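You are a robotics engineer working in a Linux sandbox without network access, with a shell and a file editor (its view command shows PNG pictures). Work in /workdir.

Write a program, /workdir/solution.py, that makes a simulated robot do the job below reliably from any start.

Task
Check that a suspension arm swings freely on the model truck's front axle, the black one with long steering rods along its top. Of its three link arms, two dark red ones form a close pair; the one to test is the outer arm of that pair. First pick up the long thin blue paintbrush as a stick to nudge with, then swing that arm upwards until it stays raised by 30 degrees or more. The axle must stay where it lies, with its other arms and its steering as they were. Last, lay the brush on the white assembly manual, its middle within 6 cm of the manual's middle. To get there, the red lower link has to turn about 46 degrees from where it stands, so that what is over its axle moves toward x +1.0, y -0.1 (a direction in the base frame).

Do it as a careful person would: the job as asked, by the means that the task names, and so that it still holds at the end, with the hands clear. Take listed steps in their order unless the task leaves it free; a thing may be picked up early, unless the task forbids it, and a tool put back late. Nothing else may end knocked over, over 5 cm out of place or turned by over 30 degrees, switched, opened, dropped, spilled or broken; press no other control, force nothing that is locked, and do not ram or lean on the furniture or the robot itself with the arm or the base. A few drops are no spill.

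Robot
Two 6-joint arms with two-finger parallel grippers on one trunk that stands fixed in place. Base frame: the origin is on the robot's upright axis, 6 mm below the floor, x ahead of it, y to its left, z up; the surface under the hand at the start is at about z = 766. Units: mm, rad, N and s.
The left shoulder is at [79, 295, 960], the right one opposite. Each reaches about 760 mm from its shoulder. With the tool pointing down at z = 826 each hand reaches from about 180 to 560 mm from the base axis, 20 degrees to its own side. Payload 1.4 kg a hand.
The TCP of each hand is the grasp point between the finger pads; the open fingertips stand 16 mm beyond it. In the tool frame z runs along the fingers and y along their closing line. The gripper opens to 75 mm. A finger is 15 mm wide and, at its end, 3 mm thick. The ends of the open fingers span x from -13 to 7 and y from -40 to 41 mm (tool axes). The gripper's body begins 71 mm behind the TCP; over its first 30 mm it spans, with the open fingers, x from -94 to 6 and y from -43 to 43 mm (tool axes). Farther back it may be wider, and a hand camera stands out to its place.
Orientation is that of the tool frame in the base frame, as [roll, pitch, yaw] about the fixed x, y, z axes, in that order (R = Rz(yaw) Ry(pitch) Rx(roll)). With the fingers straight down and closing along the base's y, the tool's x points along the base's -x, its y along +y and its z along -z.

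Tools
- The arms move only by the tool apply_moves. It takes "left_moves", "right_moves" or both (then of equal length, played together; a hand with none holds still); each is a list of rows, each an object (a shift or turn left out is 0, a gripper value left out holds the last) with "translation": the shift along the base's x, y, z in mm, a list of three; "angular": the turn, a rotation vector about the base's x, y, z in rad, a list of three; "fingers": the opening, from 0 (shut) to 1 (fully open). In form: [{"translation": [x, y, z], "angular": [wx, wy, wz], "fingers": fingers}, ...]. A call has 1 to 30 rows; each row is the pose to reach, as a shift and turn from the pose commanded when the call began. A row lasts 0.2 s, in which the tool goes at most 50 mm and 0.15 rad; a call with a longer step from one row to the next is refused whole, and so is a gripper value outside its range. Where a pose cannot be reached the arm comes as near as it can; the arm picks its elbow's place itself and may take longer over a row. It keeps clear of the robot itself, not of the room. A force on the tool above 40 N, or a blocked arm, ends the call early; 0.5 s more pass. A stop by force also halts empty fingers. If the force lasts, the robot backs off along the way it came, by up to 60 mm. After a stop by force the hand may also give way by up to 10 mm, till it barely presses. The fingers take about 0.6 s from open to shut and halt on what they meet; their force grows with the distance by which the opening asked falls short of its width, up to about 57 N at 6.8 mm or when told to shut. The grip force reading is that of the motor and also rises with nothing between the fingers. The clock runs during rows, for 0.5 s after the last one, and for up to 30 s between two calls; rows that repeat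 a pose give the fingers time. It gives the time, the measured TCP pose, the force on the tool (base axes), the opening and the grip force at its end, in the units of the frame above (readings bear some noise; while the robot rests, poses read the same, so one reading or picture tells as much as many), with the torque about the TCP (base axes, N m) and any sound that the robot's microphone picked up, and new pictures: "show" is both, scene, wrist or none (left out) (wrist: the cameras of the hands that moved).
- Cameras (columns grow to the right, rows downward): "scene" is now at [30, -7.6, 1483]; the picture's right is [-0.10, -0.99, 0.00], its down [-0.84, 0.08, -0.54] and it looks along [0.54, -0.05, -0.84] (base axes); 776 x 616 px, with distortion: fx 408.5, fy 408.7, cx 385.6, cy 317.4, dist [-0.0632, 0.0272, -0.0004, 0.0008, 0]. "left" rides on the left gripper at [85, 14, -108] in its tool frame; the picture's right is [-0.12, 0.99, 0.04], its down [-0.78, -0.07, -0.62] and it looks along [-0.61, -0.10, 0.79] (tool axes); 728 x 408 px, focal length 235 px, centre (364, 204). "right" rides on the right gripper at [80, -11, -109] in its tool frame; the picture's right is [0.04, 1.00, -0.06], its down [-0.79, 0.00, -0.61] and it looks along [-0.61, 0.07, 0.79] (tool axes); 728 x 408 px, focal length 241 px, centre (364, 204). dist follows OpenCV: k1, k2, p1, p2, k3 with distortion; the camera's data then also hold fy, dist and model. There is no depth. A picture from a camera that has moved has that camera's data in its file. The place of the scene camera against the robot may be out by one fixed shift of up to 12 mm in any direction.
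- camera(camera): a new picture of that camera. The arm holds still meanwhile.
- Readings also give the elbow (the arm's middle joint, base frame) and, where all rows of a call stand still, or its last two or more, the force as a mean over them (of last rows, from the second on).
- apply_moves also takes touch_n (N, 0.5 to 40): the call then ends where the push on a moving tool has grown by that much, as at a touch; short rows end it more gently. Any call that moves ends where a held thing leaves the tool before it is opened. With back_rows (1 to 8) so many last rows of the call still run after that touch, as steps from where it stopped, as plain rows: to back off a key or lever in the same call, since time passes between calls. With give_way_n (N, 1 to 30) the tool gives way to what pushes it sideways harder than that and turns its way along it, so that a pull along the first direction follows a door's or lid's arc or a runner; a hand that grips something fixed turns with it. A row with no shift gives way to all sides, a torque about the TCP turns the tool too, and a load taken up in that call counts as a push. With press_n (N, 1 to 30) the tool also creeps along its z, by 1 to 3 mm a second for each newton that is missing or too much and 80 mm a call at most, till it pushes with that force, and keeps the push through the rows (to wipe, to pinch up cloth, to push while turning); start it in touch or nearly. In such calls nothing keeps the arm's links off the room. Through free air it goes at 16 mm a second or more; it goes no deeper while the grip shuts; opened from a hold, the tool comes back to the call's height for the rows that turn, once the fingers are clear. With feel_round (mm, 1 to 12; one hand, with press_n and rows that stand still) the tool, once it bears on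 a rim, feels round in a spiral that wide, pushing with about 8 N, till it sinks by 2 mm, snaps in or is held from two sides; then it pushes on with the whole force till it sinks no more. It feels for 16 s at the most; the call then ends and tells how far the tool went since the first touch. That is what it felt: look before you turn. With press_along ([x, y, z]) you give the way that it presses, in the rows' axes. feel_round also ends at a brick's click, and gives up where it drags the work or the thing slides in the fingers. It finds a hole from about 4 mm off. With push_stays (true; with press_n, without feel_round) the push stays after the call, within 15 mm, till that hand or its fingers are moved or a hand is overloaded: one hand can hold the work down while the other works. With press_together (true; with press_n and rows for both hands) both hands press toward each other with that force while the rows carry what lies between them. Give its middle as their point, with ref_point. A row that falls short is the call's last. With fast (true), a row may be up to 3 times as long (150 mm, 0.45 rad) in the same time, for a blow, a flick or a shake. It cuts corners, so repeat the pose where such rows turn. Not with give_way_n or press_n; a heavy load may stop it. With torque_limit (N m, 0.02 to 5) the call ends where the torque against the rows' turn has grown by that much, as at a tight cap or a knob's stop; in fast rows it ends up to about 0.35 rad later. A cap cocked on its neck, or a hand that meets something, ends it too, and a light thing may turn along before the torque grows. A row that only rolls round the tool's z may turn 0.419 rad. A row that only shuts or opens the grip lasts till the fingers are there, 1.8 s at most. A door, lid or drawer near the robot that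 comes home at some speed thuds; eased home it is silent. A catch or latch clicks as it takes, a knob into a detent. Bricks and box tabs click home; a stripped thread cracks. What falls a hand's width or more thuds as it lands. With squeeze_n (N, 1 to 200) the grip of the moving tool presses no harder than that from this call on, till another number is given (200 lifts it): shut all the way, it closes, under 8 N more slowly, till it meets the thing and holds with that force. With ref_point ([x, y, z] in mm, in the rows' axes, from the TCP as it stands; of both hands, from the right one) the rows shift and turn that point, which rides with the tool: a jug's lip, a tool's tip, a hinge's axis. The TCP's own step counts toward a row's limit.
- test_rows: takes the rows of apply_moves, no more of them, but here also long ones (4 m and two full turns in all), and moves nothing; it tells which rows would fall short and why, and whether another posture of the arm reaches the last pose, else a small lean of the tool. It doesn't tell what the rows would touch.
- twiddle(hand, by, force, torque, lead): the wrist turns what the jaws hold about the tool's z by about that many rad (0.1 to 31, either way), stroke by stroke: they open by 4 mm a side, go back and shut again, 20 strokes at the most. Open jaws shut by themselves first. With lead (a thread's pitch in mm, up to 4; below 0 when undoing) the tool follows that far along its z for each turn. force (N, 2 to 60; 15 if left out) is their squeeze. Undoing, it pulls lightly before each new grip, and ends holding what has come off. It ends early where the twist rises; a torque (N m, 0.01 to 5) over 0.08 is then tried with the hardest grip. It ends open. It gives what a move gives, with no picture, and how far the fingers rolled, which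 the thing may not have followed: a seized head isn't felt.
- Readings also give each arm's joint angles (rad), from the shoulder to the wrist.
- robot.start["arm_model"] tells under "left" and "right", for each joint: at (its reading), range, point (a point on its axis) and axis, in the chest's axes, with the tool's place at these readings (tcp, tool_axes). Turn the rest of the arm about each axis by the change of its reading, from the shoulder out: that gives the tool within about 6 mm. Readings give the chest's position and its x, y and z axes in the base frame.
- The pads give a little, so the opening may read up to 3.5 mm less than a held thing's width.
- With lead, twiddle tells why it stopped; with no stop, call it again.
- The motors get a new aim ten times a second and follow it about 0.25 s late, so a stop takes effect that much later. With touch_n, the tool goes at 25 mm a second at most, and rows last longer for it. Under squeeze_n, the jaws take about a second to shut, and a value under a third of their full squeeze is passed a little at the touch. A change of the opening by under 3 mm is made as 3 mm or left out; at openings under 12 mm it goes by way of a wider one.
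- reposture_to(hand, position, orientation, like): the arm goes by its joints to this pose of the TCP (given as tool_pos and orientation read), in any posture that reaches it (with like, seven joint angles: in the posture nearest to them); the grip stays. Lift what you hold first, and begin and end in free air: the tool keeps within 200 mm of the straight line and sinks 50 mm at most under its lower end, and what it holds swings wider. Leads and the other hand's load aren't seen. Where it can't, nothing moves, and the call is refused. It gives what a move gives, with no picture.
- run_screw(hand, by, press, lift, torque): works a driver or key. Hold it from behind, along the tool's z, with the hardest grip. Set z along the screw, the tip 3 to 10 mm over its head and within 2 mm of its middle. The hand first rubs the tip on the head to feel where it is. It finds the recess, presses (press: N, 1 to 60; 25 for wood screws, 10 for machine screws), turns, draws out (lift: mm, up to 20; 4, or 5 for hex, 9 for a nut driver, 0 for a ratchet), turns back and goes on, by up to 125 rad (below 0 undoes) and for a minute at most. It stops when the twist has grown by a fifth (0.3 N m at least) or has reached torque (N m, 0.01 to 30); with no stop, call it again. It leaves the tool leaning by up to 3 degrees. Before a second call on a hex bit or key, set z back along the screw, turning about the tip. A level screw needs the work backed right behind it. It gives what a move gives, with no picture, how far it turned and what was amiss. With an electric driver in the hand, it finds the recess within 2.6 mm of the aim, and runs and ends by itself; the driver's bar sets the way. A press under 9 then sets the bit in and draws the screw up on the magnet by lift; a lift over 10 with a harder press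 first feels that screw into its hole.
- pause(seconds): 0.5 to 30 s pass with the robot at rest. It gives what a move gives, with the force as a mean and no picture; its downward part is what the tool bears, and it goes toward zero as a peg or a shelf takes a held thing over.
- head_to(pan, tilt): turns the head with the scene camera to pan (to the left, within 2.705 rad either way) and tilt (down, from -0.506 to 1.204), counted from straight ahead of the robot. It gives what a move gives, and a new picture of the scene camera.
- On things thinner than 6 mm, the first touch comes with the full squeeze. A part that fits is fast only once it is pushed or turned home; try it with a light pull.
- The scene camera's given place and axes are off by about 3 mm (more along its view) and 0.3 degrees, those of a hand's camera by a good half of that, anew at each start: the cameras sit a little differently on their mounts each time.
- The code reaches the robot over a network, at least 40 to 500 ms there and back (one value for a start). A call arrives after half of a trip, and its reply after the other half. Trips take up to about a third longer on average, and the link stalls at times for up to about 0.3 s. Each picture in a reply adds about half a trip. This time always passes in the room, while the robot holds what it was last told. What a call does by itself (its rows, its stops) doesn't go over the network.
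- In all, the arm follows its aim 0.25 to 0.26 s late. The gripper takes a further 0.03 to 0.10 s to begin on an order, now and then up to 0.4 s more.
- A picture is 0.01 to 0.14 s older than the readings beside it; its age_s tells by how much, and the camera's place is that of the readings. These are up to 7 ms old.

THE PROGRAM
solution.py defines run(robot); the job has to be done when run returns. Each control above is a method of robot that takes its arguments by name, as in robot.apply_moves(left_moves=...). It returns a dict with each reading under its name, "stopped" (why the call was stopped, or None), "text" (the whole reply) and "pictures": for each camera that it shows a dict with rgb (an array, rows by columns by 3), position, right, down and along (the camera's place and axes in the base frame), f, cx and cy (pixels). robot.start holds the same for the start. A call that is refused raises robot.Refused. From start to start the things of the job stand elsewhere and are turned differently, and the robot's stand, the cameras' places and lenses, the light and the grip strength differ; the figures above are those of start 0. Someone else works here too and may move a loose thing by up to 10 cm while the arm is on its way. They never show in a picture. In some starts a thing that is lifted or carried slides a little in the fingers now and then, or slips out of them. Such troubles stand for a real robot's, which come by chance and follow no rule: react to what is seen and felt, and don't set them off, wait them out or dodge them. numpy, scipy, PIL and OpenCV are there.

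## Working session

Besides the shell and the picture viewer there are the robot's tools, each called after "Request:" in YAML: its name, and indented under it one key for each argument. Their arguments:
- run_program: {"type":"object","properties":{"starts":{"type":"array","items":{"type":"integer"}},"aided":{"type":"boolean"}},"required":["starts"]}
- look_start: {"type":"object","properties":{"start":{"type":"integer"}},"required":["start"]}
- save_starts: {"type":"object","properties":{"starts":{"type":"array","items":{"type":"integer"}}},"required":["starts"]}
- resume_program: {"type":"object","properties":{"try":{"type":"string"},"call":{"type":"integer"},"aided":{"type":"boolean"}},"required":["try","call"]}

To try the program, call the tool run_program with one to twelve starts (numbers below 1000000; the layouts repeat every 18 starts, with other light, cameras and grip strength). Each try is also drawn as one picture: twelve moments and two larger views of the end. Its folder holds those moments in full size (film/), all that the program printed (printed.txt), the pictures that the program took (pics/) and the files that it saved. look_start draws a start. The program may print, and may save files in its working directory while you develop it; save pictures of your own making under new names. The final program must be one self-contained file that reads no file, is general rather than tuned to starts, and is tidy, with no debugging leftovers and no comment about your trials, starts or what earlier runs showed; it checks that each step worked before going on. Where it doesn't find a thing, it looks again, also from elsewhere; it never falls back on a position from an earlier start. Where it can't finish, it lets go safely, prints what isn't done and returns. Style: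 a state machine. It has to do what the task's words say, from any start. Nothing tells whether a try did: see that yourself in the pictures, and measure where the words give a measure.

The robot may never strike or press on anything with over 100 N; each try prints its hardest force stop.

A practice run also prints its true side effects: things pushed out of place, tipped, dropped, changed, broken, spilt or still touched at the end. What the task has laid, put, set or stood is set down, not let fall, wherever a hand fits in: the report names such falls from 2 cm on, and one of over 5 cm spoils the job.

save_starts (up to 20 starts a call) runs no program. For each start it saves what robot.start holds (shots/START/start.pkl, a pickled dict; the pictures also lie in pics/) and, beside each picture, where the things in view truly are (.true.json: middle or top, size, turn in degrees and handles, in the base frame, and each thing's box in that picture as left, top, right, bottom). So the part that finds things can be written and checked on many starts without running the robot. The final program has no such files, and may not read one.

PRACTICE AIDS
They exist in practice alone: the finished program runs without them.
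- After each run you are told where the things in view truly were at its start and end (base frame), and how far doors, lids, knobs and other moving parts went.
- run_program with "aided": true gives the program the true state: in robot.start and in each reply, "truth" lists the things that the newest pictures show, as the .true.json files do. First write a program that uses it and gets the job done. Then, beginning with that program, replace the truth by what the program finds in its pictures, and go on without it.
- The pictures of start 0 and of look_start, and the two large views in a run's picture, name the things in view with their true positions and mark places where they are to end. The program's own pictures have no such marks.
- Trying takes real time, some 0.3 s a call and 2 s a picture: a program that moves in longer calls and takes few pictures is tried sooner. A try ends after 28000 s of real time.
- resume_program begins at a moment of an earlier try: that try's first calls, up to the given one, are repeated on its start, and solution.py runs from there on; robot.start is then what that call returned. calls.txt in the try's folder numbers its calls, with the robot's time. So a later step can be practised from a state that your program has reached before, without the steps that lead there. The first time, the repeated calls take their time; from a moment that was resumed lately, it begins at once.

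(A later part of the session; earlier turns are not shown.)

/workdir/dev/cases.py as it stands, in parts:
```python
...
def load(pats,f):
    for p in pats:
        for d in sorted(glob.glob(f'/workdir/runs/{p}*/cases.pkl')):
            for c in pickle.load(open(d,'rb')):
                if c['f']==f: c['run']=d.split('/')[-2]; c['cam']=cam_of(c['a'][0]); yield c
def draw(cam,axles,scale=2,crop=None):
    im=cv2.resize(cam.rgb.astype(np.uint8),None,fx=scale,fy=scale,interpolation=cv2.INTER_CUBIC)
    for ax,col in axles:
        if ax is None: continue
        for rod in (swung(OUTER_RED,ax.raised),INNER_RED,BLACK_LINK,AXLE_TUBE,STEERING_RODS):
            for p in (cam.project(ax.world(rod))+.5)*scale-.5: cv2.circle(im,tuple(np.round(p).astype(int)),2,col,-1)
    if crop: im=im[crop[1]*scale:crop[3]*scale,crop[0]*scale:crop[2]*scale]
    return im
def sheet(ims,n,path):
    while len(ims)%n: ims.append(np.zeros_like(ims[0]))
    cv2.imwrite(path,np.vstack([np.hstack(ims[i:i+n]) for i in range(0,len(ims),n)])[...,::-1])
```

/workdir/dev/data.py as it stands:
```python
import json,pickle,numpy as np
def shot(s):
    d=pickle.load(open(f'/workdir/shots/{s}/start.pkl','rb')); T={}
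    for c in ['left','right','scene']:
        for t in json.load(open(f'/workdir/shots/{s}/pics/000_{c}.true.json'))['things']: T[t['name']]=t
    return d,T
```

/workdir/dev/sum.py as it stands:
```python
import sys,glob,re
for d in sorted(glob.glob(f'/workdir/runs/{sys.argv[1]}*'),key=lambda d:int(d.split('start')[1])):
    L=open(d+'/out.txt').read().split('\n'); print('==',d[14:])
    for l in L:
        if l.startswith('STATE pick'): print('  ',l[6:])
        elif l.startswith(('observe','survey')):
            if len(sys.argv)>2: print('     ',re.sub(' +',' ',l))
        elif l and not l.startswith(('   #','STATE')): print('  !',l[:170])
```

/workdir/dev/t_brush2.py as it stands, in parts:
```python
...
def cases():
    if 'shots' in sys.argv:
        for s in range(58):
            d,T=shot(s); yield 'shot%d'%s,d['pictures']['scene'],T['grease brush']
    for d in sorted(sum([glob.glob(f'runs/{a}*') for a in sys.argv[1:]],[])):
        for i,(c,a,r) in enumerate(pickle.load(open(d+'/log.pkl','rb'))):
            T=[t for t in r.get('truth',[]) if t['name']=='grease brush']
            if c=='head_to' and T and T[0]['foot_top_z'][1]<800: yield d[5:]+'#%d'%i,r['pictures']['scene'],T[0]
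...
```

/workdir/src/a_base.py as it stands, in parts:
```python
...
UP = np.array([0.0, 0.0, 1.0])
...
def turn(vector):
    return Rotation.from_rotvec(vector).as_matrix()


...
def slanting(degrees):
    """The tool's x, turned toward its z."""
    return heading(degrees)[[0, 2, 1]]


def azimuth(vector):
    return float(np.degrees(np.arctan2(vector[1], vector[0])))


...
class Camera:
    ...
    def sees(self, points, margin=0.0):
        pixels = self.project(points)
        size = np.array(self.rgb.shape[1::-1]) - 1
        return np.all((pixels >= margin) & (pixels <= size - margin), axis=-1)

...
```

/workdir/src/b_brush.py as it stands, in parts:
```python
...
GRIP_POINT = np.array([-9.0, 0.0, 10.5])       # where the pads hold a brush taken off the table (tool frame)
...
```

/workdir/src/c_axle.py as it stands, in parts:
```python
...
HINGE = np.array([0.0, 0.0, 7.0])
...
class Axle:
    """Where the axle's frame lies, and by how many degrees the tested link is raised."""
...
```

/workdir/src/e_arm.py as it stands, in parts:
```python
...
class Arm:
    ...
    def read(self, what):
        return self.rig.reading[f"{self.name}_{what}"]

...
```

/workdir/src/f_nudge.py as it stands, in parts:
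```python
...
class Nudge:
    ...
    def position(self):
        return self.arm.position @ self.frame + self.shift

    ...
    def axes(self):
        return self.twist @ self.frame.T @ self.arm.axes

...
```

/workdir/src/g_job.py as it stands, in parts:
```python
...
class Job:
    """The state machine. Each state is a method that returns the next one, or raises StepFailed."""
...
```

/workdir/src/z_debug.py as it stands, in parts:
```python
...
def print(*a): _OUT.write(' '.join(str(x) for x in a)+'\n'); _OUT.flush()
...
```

View /workdir/start0/pics/000_scene.png

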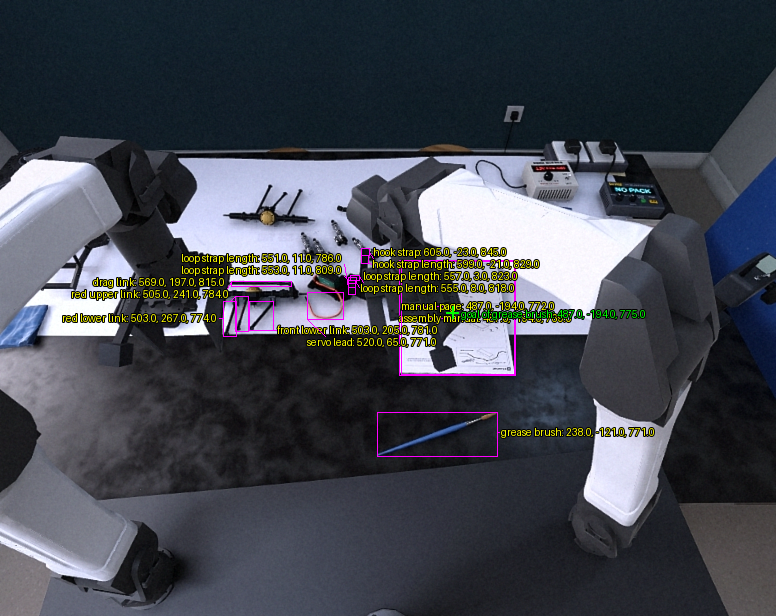

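```bash
cd /workdir && python dev/sum.py 015 v | cut -c1-170 | head -120; ls runs | tail -12; ls runs/015_start2; cat dev/cases.py dev/replay.py dev/t_cases.py
```

```text
== 015_start2
   pick_up left d60 True lean 14 0.0 stick brush [252.1 114.  768.7] -111
      survey tip [-92. -71.1 50.3] slope 45 raised -0.3 out 61.8 TRUE tip [-88.4 -75.5 54. ] slope 38 raised 0.0
      observe tip [-54.4 11. 22.4] slope 44 raised -0.3 out 61.0 TRUE tip [-49. 8.8 26. ] slope 37 raised 0.0
      observe tip [-50.7 13.7 8.7] slope 44 raised -0.3 out 61.0 TRUE tip [-50.6 9.6 13. ] slope 37 raised 0.0
      observe tip [-50.7 13.6 1.6] slope 34 raised -0.3 out 61.0 TRUE tip [-50.8 13. 1.5] slope 34 raised 0.0
      observe tip [-51.1 8.8 1.6] slope 34 raised -0.3 out 61.0 TRUE tip [-51.6 8.2 1. ] slope 33 raised 0.0
      observe tip [-52.1 6.1 1.6] slope 32 raised -0.3 out 61.0 TRUE tip [-51.1 5.4 1.5] slope 32 raised 0.0
      observe tip [-50.6 2.4 1.7] slope 32 raised -0.3 out 61.0 TRUE tip [-49.3 2.9 1. ] slope 32 raised 0.0
      observe tip [-51.7 -0.2 1.6] slope 32 raised -0.3 out 61.0 TRUE tip [-50.2 -0.4 1. ] slope 30 raised 0.0
      observe tip [-51.2 -0.5 2.1] slope 31 raised -0.3 out 61.0 TRUE tip [-49.2 -0.5 2. ] slope 30 raised 0.1
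      observe tip [-50.2 -0.7 1.5] slope 31 raised -0.3 out 61.0 TRUE tip [-49.2 -1.4 1.5] slope 30 raised 0.1
      observe tip [-50.3 -0.9 1.6] slope 30 raised -0.3 out 61.0 TRUE tip [-49.1 -1. 1.5] slope 29 raised 0.1
      observe tip [-50.3 -1. 1.7] slope 30 raised -0.3 out 61.0 TRUE tip [-49.1 -1. 1.5] slope 29 raised 0.1
  ! raise_link: the brush does not get under the link
      survey tip [-52.8 -88.8 57.5] slope 38 raised -10.9 out 61.0 TRUE tip [-81.1 -84.3 56.5] slope 34 raised 0.1
      observe tip [-52.8 10.5 19.7] slope 36 raised -10.8 out 60.2 TRUE tip [-86.5 19.1 21. ] slope 32 raised 0.1
      observe tip [-51.7 13.1 8.6] slope 36 raised -10.8 out 60.2 TRUE tip [-84.7 19.8 9. ] slope 32 raised 0.1
  ! raise_link: the link is not where it should be
      survey tip [-123.6 -70.4 52.8] slope 37 raised 0.5 out 60.2 TRUE tip [-121.2 -74. 57.5] slope 30 raised 0.1
  ! raise_link: the link is not raised enough
   pick_up left d60 True lean 14 0.0 stick brush [290.5  11.1 763. ] -82
      survey tip [-88. -59.1 54. ] slope 47 raised -0.3 out 59.5 TRUE tip [-81.4 -57.3 51.5] slope 48 raised 0.1
      observe tip [-51.1 11.9 23.1] slope 45 raised -0.3 out 58.7 TRUE tip [-46.3 14.9 19.5] slope 46 raised 0.1
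      observe tip [-51.6 12.9 7.4] slope 45 raised -0.3 out 58.5 TRUE tip [-48.1 13.7 5. ] slope 46 raised 0.1
      observe tip [-50. 15.9 1.6] slope 36 raised -0.4 out 58.5 TRUE tip [-48.7 15.4 1.5] slope 35 raised 0.1
      observe tip [-51.7 6.2 1.6] slope 36 raised -0.4 out 58.5 TRUE tip [-50. 6.6 1. ] slope 34 raised 0.1
      observe tip [-50.5 2.2 1.6] slope 35 raised -0.4 out 58.5 TRUE tip [-48.2 2.1 1. ] slope 33 raised 0.1
      observe tip [-51.5 0.2 1.3] slope 35 raised -0.3 out 59.0 TRUE tip [-50.1 0.1 1.5] slope 33 raised 0.3
      observe tip [-51.7 -0.2 1.8] slope 34 raised -0.3 out 58.8 TRUE tip [-49.6 0.9 1.5] slope 33 raised 0.3
      observe tip [-51.4 -0.3 1.7] slope 34 raised -0.3 out 58.8 TRUE tip [-50.6 1. 1.5] slope 33 raised 0.4
      observe tip [-51.3 -0.3 1.6] slope 34 raised -0.3 out 58.8 TRUE tip [-50.6 1. 1.5] slope 33 raised 0.5
      observe tip [-51.5 -0.4 1.8] slope 34 raised -0.2 out 58.8 TRUE tip [-49.1 0.2 1.5] slope 33 raised 0.5
      observe tip [-51.4 -0.3 1.7] slope 34 raised -0.2 out 58.8 TRUE tip [-49.1 0.2 1.5] slope 33 raised 0.5
  ! raise_link: the brush does not get under the link
      survey tip [-83.7 -76.4 46.1] slope 46 raised -11.0 out 58.8 TRUE tip [-86.7 -70.3 55.5] slope 37 raised 0.6
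      observe tip [-52.3 13.5 22.5] slope 39 raised -11.0 out 58.7 TRUE tip [-54.2 18.7 29.5] slope 29 raised 0.6
      observe tip [-53.5 13. 8.2] slope 38 raised -11.0 out 58.7 TRUE tip [-54.5 17.8 14.5] slope 29 raised 0.6
  ! raise_link: the link is not where it should be
      survey tip [-82.7 -84.3 48.9] slope 44 raised -11.3 out 58.7 TRUE tip [-88.9 -63.5 61.5] slope 29 raised 0.6
  ! raise_link: the link is not raised enough
   pick_up left d60 True lean 14 0.0 stick brush [288.9  10.3 763.8] -82
      survey tip [-54.8 -78.5 52. ] slope 52 raised -11.4 out 59.5 TRUE tip [-81.4 -71.5 55. ] slope 42 raised 0.6
      observe tip [-53.6 12.8 21.7] slope 45 raised -11.4 out 58.5 TRUE tip [-85.1 21.6 23. ] slope 38 raised 0.6
  ! raise_link: the link is not where it should be
      survey tip [-119.7 -63.8 54.3] slope 45 raised 2.2 out 58.5 TRUE tip [-117.6 -63.8 56.5] slope 38 raised 0.6
      observe tip [-48.5 12.3 21.9] slope 45 raised 2.2 out 58.2 TRUE tip [-49.5 9.2 25.5] slope 38 raised 0.6
      observe tip [-53.8 9.8 10.4] slope 45 raised 2.2 out 58.2 TRUE tip [-53.7 7.3 12. ] slope 38 raised 0.6
      observe tip [-52.3 14.5 1.5] slope 39 raised 2.2 out 58.2 TRUE tip [-51.7 12.7 1. ] slope 33 raised 0.6
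      observe tip [-51.8 8.4 1.6] slope 36 raised 2.1 out 58.2 TRUE tip [-52.2 7.8 1.5] slope 32 raised 0.6
      observe tip [-51.8 5.8 1.6] slope 37 raised 2.0 out 58.2 TRUE tip [-51.3 4.7 1.5] slope 33 raised 0.6
      observe tip [-52.8 2.1 1.9] slope 37 raised 1.9 out 57.7 TRUE tip [-51.8 0.7 1.5] slope 33 raised 0.6
      observe tip [-53. 0.3 1.7] slope 37 raised 1.9 out 58.0 TRUE tip [-51.1 -1.1 2. ] slope 33 raised 0.7
      observe tip [-52.5 -0.4 1.7] slope 37 raised 1.9 out 58.2 TRUE tip [-52.2 -1.4 2. ] slope 33 raised 0.9
  ! raise_link: the brush pushes the link aside
      survey tip [-55. -91.2 58.1] slope 43 raised -10.7 out 58.2 TRUE tip [-84.8 -84.3 55.5] slope 38 raised 0.9
  ! raise_link: the link is not raised enough
   pick_up left d60 True lean 14 0.0 stick brush [289.6  10.7 764.1] -82
      survey tip [-55.8 -80.3 53. ] slope 52 raised -11.0 out 59.7 TRUE tip [-82.2 -71.2 55.5] slope 43 raised 0.9
      observe tip [-52.1 13.2 22. ] slope 45 raised -11.0 out 59.3 TRUE tip [-83.6 24.7 23.5] slope 38 raised 0.9
      observe tip [-53.1 12.6 7.2] slope 45 raised -11.0 out 59.3 TRUE tip [-84.6 23.7 8.5] slope 38 raised 0.9
  ! raise_link: the link is not where it should be
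      survey tip [-105.5 -93.5 85.7] slope 42 raised 3.9 out 59.3 TRUE tip [-118.2 -63. 57. ] slope 38 raised 0.9
      observe tip [-49.4 14.3 25.8] slope 46 raised 3.9 out 60.0 TRUE tip [-59.9 40.4 0.5] slope 38 raised 0.9
  ! raise_link: the link is not where it should be
      survey tip [-62. -86.4 49. ] slope 52 raised -10.1 out 60.0 TRUE tip [-99.8 -51.8 31. ] slope 37 raised 0.9
  ! raise_link: the link is not raised enough
   pick_up left d60 True lean 14 0.0 stick brush [288.    9.8 764.1] -82
      survey tip [-56.3 -80.8 53.4] slope 52 raised -11.1 out 59.5 TRUE tip [-84.1 -74.5 59.5] slope 37 raised 0.9
      observe tip [-52.8 13.8 22.1] slope 45 raised -11.1 out 58.3 TRUE tip [-86.5 22.1 26. ] slope 33 raised 0.9
      observe tip [-52.6 12.4 8.6] slope 45 raised -11.1 out 58.3 TRUE tip [-87.4 20.8 13. ] slope 32 raised 0.9
  ! raise_link: the link is not where it should be
      survey tip [-119.2 -62. 54.5] slope 43 raised 2.1 out 58.3 TRUE tip [-119.1 -64.5 58.5] slope 32 raised 0.9
      observe tip [-46.5 10.2 25.8] slope 45 raised 2.1 out 58.0 TRUE tip [-45.7 5. 32. ] slope 33 raised 0.9
      observe tip [-52.8 11.2 9.4] slope 45 raised 2.1 out 58.0 TRUE tip [-51.3 5.5 14. ] slope 33 raised 0.9
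      observe tip [-53.4 12.9 1.6] slope 36 raised 2.1 out 58.0 TRUE tip [-52.7 10.2 1.5] slope 31 raised 0.9
      observe tip [-52.4 9.1 1.6] slope 34 raised 2.0 out 58.0 TRUE tip [-52.9 7.6 1.5] slope 30 raised 0.9
      observe tip [-53.1 7.6 1.7] slope 34 raised 1.9 out 58.0 TRUE tip [-52.8 6.6 2. ] slope 30 raised 0.9
      observe tip [-53.2 3.5 1.6] slope 33 raised 1.9 out 58.0 TRUE tip [-53.3 1.8 1.5] slope 30 raised 0.9
      observe tip [-53.5 -1.2 1.5] slope 33 raised 1.9 out 58.2 TRUE tip [-52.1 -2.4 1. ] slope 29 raised 0.9
      observe tip [-53.5 -1.3 1.5] slope 33 raised 1.8 out 58.3 TRUE tip [-52.1 -2.1 1.5] slope 30 raised 0.9
      observe tip [-53.3 -1.6 1.5] slope 33 raised 1.8 out 58.3 TRUE tip [-52.1 -1.9 1. ] slope 30 raised 1.0
      observe tip [-53.4 -1.8 12.1] slope 33 raised 12.0 out 57.7 TRUE tip [-51.3 -2. 11. ] slope 30 raised 12.0
      observe tip [-47.2 -3.5 28.6] slope 33 raised 30.6 out 58.0 TRUE tip [-44.8 -3.5 26.5] slope 30 raised 31.0
      observe tip [-38.9 -4.2 38.2] slope 32 raised 45.3 out 57.7 TRUE tip [-37.9 -4.6 35.5] slope 30 raised 45.2
      observe tip [-37.9 -4.4 38.9] slope 32 raised 46.7 out 58.2 TRUE tip [-36.9 -4.8 36.5] slope 30 raised 46.6
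      survey tip [-101.1 -112.5 76.9] slope 38 raised 46.1 out 58.2 TRUE tip [ -97.2 -107.3 76.5] slope 34 raised 46.6
  ! put_down: the left arm was stopped: stopped in row 14 (left hand): the held thing left the tool; the commanded pose is now the measured one
   pick_up left d118 True lean 0 0  brush [288.6 225.1 764. ] 40
   pick_up right d118 False lean 0 0  brush [287.5  26.4 765. ] -81
  ! Done: the arm stays raised by 46 degrees, and the brush lies 4 mm from the manual's middle.
== 015_start7
   pick_up left d45 False lean 0 -10  brush [186.1  51.2 768.7] 112
   pick_up left d83 True lean 14 0.0 stick brush [291.2 142.4 765.5] -87
      survey tip [-91.1 -51. 52.3] slope 34 raised -0.1 out 89.7 TRUE tip [-85.1 -45.1 43. ] slope 38 raised 0.0
      observe tip [-46.5 12.9 24.4] slope 35 raised -0.1 out 88.8 TRUE tip [-43.6 18.9 15. ] slope 38 raised 0.0
      observe tip [-52.6 10.8 8.5] slope 35 raised -0.1 out 89.0 TRUE tip [-49.1 15.7 -1. ] slope 38 raised 0.0
      observe tip [-53.5 11.2 1.7] slope 24 raised -0.1 out 89.0 TRUE tip [-51.9 11.5 -0.5] slope 21 raised 0.0
      observe tip [-51.6 8.9 1.6] slope 23 raised -0.1 out 89.0 TRUE tip [-49.5 9.1 0. ] slope 20 raised 0.0
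      observe tip [-51.2 5.4 1.8] slope 22 raised -0.1 out 89.0 TRUE tip [-50.3 6.4 -0.5] slope 19 raised 0.0
      observe tip [-50.6 1.3 2.3] slope 21 raised -0.1 out 89.0 TRUE tip [-50.1 2.3 0. ] slope 19 raised 0.0
      observe tip [-51.9 -3.7 1.7] slope 19 raised -0.2 out 89.3 TRUE tip [-51.9 -2. 0. ] slope 17 raised 0.0
  ! raise_link: the brush pushes the link aside
      survey tip [-91.5 -66.5 49.1] slope 34 raised -0.3 out 89.3 TRUE tip [-87.9 -64.2 47. ] slope 32 raised 0.0
      observe tip [-48.6 11.8 25.1] slope 35 raised -0.3 out 89.3 TRUE tip [-47.1 14.9 23. ] slope 32 raised 0.0
      observe tip [-53. 12.5 8.4] slope 34 raised -0.3 out 89.0 TRUE tip [-51.1 14. 6. ] slope 32 raised 0.0
      observe tip [-45.8 14.2 1.4] slope 28 raised -0.3 out 89.5 TRUE tip [-45.1 15.5 -0.5] slope 25 raised 0.0
      observe tip [-58.8 5.1 1.6] slope 22 raised -0.3 out 89.5 TRUE tip [-57.5 7.3 -0.5] slope 20 raised 0.0
  ! raise_link: the brush pushes the link aside
      survey tip [-90.1 -61.2 52.3] slope 24 raised 0.1 out 89.5 TRUE tip [-87.5 -59.9 53. ] slope 21 raised 0.0
  ! raise_link: the link is not raised enough
   pick_up left d83 True lean 14 0.0 stick brush [303.3  25.8 761. ] -77
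  ! pick_up: the left arm was stopped: stopped in row 4 (left hand): the held thing left the tool; the commanded pose is now the measured one
   pick_up left d83 True lean 14 0.0 stick brush [309.7  28.2 761.2] -77
  ! raise_link: the left arm was stopped: stopped in row 7 (left hand): the held thing left the tool; the commanded pose is now the measured one
   pick_up left d83 True lean 14 0.0 stick brush [304.8  76.  761.1] -61
      survey tip [-86.2 -42.8 48.5] slope 36 raised -0.0 out 81.8 TRUE tip [-82.1 -32.6 36. ] slope 42 raised 0.0
      observe tip [-51.3 11.1 24.2] slope 37 raised -0.0 out 80.0 TRUE tip [-48.7 19.6 11. ] slope 42 raised 0.0
      observe tip [-52.1 10.2 10.7] slope 36 raised -0.0 out 80.7 TRUE tip [-49.8 18.1 -1.5] slope 42 raised 0.0
      observe tip [-50.8 12.2 1.6] slope 25 raised -0.0 out 80.7 TRUE tip [-51.1 14.2 -1.5] slope 22 raised 0.0
012_start14
012_start2
012_start7
013_start9
014_start13
014_start14
014_start2
014_start7
015_start13
015_start14
015_start2
015_start7
calls.txt
cases.pkl
film
film.png
log.pkl
out.txt
pics
printed.txt
solution.py
import sys,pickle,glob
for f in ('a_base','b_brush','c_axle'): exec(open(f'/workdir/src/{f}.py').read())
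np.set_printoptions(precision=1,suppress=True,linewidth=200)
def cam_of(d):
    c=Camera.__new__(Camera); c.__dict__.update(d); c.rgb=c.rgb.astype(np.float32); return c
def load(pats,f):
    for p in pats:
        for d in sorted(glob.glob(f'/workdir/runs/{p}*/cases.pkl')):
            for c in pickle.load(open(d,'rb')):
                if c['f']==f: c['run']=d.split('/')[-2]; c['cam']=cam_of(c['a'][0]); yield c
def draw(cam,axles,scale=2,crop=None):
    im=cv2.resize(cam.rgb.astype(np.uint8),None,fx=scale,fy=scale,interpolation=cv2.INTER_CUBIC)
    for ax,col in axles:
        if ax is None: continue
        for rod in (swung(OUTER_RED,ax.raised),INNER_RED,BLACK_LINK,AXLE_TUBE,STEERING_RODS):
            for p in (cam.project(ax.world(rod))+.5)*scale-.5: cv2.circle(im,tuple(np.round(p).astype(int)),2,col,-1)
    if crop: im=im[crop[1]*scale:crop[3]*scale,crop[0]*scale:crop[2]*scale]
    return im
def sheet(ims,n,path):
    while len(ims)%n: ims.append(np.zeros_like(ims[0]))
    cv2.imwrite(path,np.vstack([np.hstack(ims[i:i+n]) for i in range(0,len(ims),n)])[...,::-1])
"""python dev/replay.py RUN...: replays logged replies through that run's own program, dumping the vision calls' inputs to runs/X/cases.pkl"""
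import sys,pickle,glob,types,os
def replay(d):
    src=open(d+'/solution.py').read().split('# ---- development hooks')[0]
    M=types.ModuleType('sol'); sys.modules['sol']=M; M.print=lambda *a:None; exec(src,M.__dict__)
    LOG=pickle.load(open(d+'/log.pkl','rb')); st={'i':0}; T={}; cases=[]
    class R:
        class Refused(Exception): pass
        start=LOG[0][2]
        def __getattr__(s,n):
            def f(**k):
                st['i']+=1; c,a,r=LOG[st['i']]; assert c==n
                for t in r.get('truth') or []: T[t['name']]=t
                return r
            return f
    def hook(name):
        f=getattr(M,name)
        def g(*a,**k):
            top=not st.get('in'); st['in']=True
            aa=[dict(x.__dict__) if hasattr(x,'__dict__') else x for x in a]
            aa[0]['rgb']=aa[0]['rgb'].astype('uint8')
            r=f(*a,**k)
            if top:
                st['in']=False
                cases.append(dict(i=st['i'],f=name,a=aa,k=k,r=dict(r.__dict__) if hasattr(r,'__dict__') else r,B=T.get('grease brush'),L=T.get('red lower link')))
            return r
        setattr(M,name,g)
    for n in ('measure_axle','fit_axle','held_point'): hook(n)
    M.run(R()); pickle.dump(cases,open(d+'/cases.pkl','wb')); print(d,len(cases))
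for p in sys.argv[1:]:
    for d in sorted(glob.glob(f'/workdir/runs/{p}*')): replay(d)
exec(open('/workdir/dev/cases.py').read())
import time
pats=sys.argv[1:]
for f in ('measure_axle','fit_axle','held_point'):
    n=0; E=[]; t=time.time()
    for c in load(pats,f):
        n+=1
        if f=='held_point':
            r=held_point(c['cam'],*c['a'][1:])
            if r is None or (c['r'] is not None and np.abs(r-c['r']).max()>1): print(f,c['run'],c['i'],r,c['r'])
            continue
        g=Axle(**c['a'][1]); old=c['r'] and Axle(**c['r']); true=c['L']['now']+.8
        if g.raised<-8: continue
        r=globals()[f](c['cam'],g,*c['a'][2:],**c['k']); P=OUTER_RED[1]
        if r: E.append(r.raised-true)
        if r is None or abs(r.raised-true)>3.5 or (old and np.linalg.norm(old.world(P)-r.world(P))>2.5):
            print(f,c['run'],c['i'],'true %.1f guess %.1f'%(true,g.raised),'new',r and (round(float(r.raised),1),r.world(P)-g.world(P)),'old',old and (round(float(old.raised),1),old.world(P)-g.world(P)))
    print(f,n,'%.2fs each'%((time.time()-t)/max(n,1)),E and (np.mean(E).round(1),np.std(E).round(1)))Traceback (most recent call last):
  File "/workdir/dev/sum.py", line 7, in <module>
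    if len(sys.argv)>2: print('     ',re.sub(' +',' ',l))
                        ~~~~~^^^^^^^^^^^^^^^^^^^^^^^^^^^^
BrokenPipeError: [Errno 32] Broken pipe
```

```bash
cd /workdir && cat > /tmp/v.py <<'E'
exec(open('/workdir/dev/cases.py').read())
ims=[]
for p in ('011_start9','015_start2','015_start7'):
    cs=list(load([p],'measure_axle')); fs=list(load([p],'fit_axle'))
    if not cs: print('none',p); continue
    for c in (cs[0],fs[0]):
        ims.append(draw(c['cam'],[(c['r'] and Axle(**c['r']),(0,255,0))],scale=1))
sheet(ims,2,'/tmp/v.png')
E
python /tmp/v.py; python - <<'E'
import sys; sys.path.insert(0,'/workdir/dev')
from data import *
for f in ('a_base','b_brush','c_axle','d_manual','e_arm','f_nudge','g_job'): exec(open(f'/workdir/src/{f}.py').read())
np.set_printoptions(precision=2,suppress=True)
class R: pass
for s in range(18):
    d,T=shot(s); r=R(); r.start=d; J=Job(r); K=T['red lower link']; m=J.left.mount
    ax=Axle(np.array(K['pivot'])-HINGE,turn(-UP*np.arcsin(K['axis'][0])))
    ds=[max([0]+[d for d in range(40,120) if m.sees(GRIP_POINT+slanting(sl)*d,4)]) for sl in (-9,-3,0,8,14,20)]
    print(s,m.position.round(0),m.axes[:,2],m.focal[0].round(0),'pitch %.0f'%np.degrees(np.arctan2(-m.axes[0,2],m.axes[2,2])),ds,ax.origin.round(0),'%.0f'%azimuth(ax.axes[:,0]))
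E
```

```text
0 [  86.   13. -108.] [-0.61 -0.1   0.78] 235.0 pitch 38 [101, 100, 100, 102, 104, 108] [554. 259. 766.] -6
1 [  77.    6. -107.] [-0.59 -0.06  0.8 ] 292.0 pitch 37 [83, 82, 82, 82, 83, 86] [525. 218. 759.] -5
2 [  77.    8. -107.] [-0.66 -0.12  0.75] 278.0 pitch 41 [76, 74, 74, 73, 74, 75] [475. 330. 757.] 6
3 [  81.    9. -112.] [-0.63 -0.01  0.77] 249.0 pitch 39 [91, 90, 90, 91, 93, 95] [512. 346. 762.] 1
4 [  85.    4. -110.] [-0.59 -0.13  0.8 ] 257.0 pitch 36 [96, 95, 95, 97, 99, 102] [545. 184. 758.] -6
5 [  82.   13. -106.] [-0.67 -0.05  0.74] 235.0 pitch 42 [90, 89, 89, 89, 91, 93] [556. 249. 755.] -7
6 [  75.   12. -108.] [-0.56 -0.07  0.83] 269.0 pitch 34 [91, 90, 90, 92, 94, 98] [497. 373. 756.] 6
7 [  86.   10. -108.] [-0.58 -0.03  0.81] 250.0 pitch 36 [102, 102, 102, 103, 106, 110] [544. 275. 752.] -5
8 [  86.    3. -111.] [-0.62  0.    0.79] 294.0 pitch 38 [88, 86, 86, 86, 87, 89] [531. 294. 754.] -2
9 [  79.    6. -110.] [-0.59 -0.07  0.8 ] 255.0 pitch 36 [93, 92, 92, 93, 96, 99] [543. 253. 768.] -1
10 [  79.   13. -111.] [-0.65 -0.11  0.75] 271.0 pitch 41 [81, 79, 79, 78, 79, 81] [511. 301. 769.] 6
11 [  80.    5. -109.] [-0.61 -0.12  0.79] 255.0 pitch 38 [91, 90, 89, 90, 92, 95] [511. 284. 768.] 3
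12 [  78.    3. -110.] [-0.62 -0.05  0.78] 255.0 pitch 38 [88, 87, 87, 87, 89, 92] [487. 310. 760.] 1
13 [  86.   11. -111.] [-0.63 -0.11  0.77] 290.0 pitch 40 [87, 85, 84, 84, 85, 87] [518. 244. 765.] -3
14 [  79.   12. -110.] [-0.57 -0.05  0.82] 250.0 pitch 35 [95, 95, 95, 97, 99, 103] [549. 259. 757.] -5
15 [  85.   12. -109.] [-0.64 -0.09  0.77] 295.0 pitch 40 [85, 83, 82, 82, 83, 84] [497. 295. 753.] 2
16 [  77.   12. -106.] [-0.58 -0.11  0.81] 287.0 pitch 36 [86, 85, 85, 85, 87, 90] [514. 235. 766.] -2
17 [  82.    8. -112.] [-0.64 -0.02  0.77] 236.0 pitch 40 [93, 92, 92, 93, 95, 98] [540. 253. 761.] -2
```

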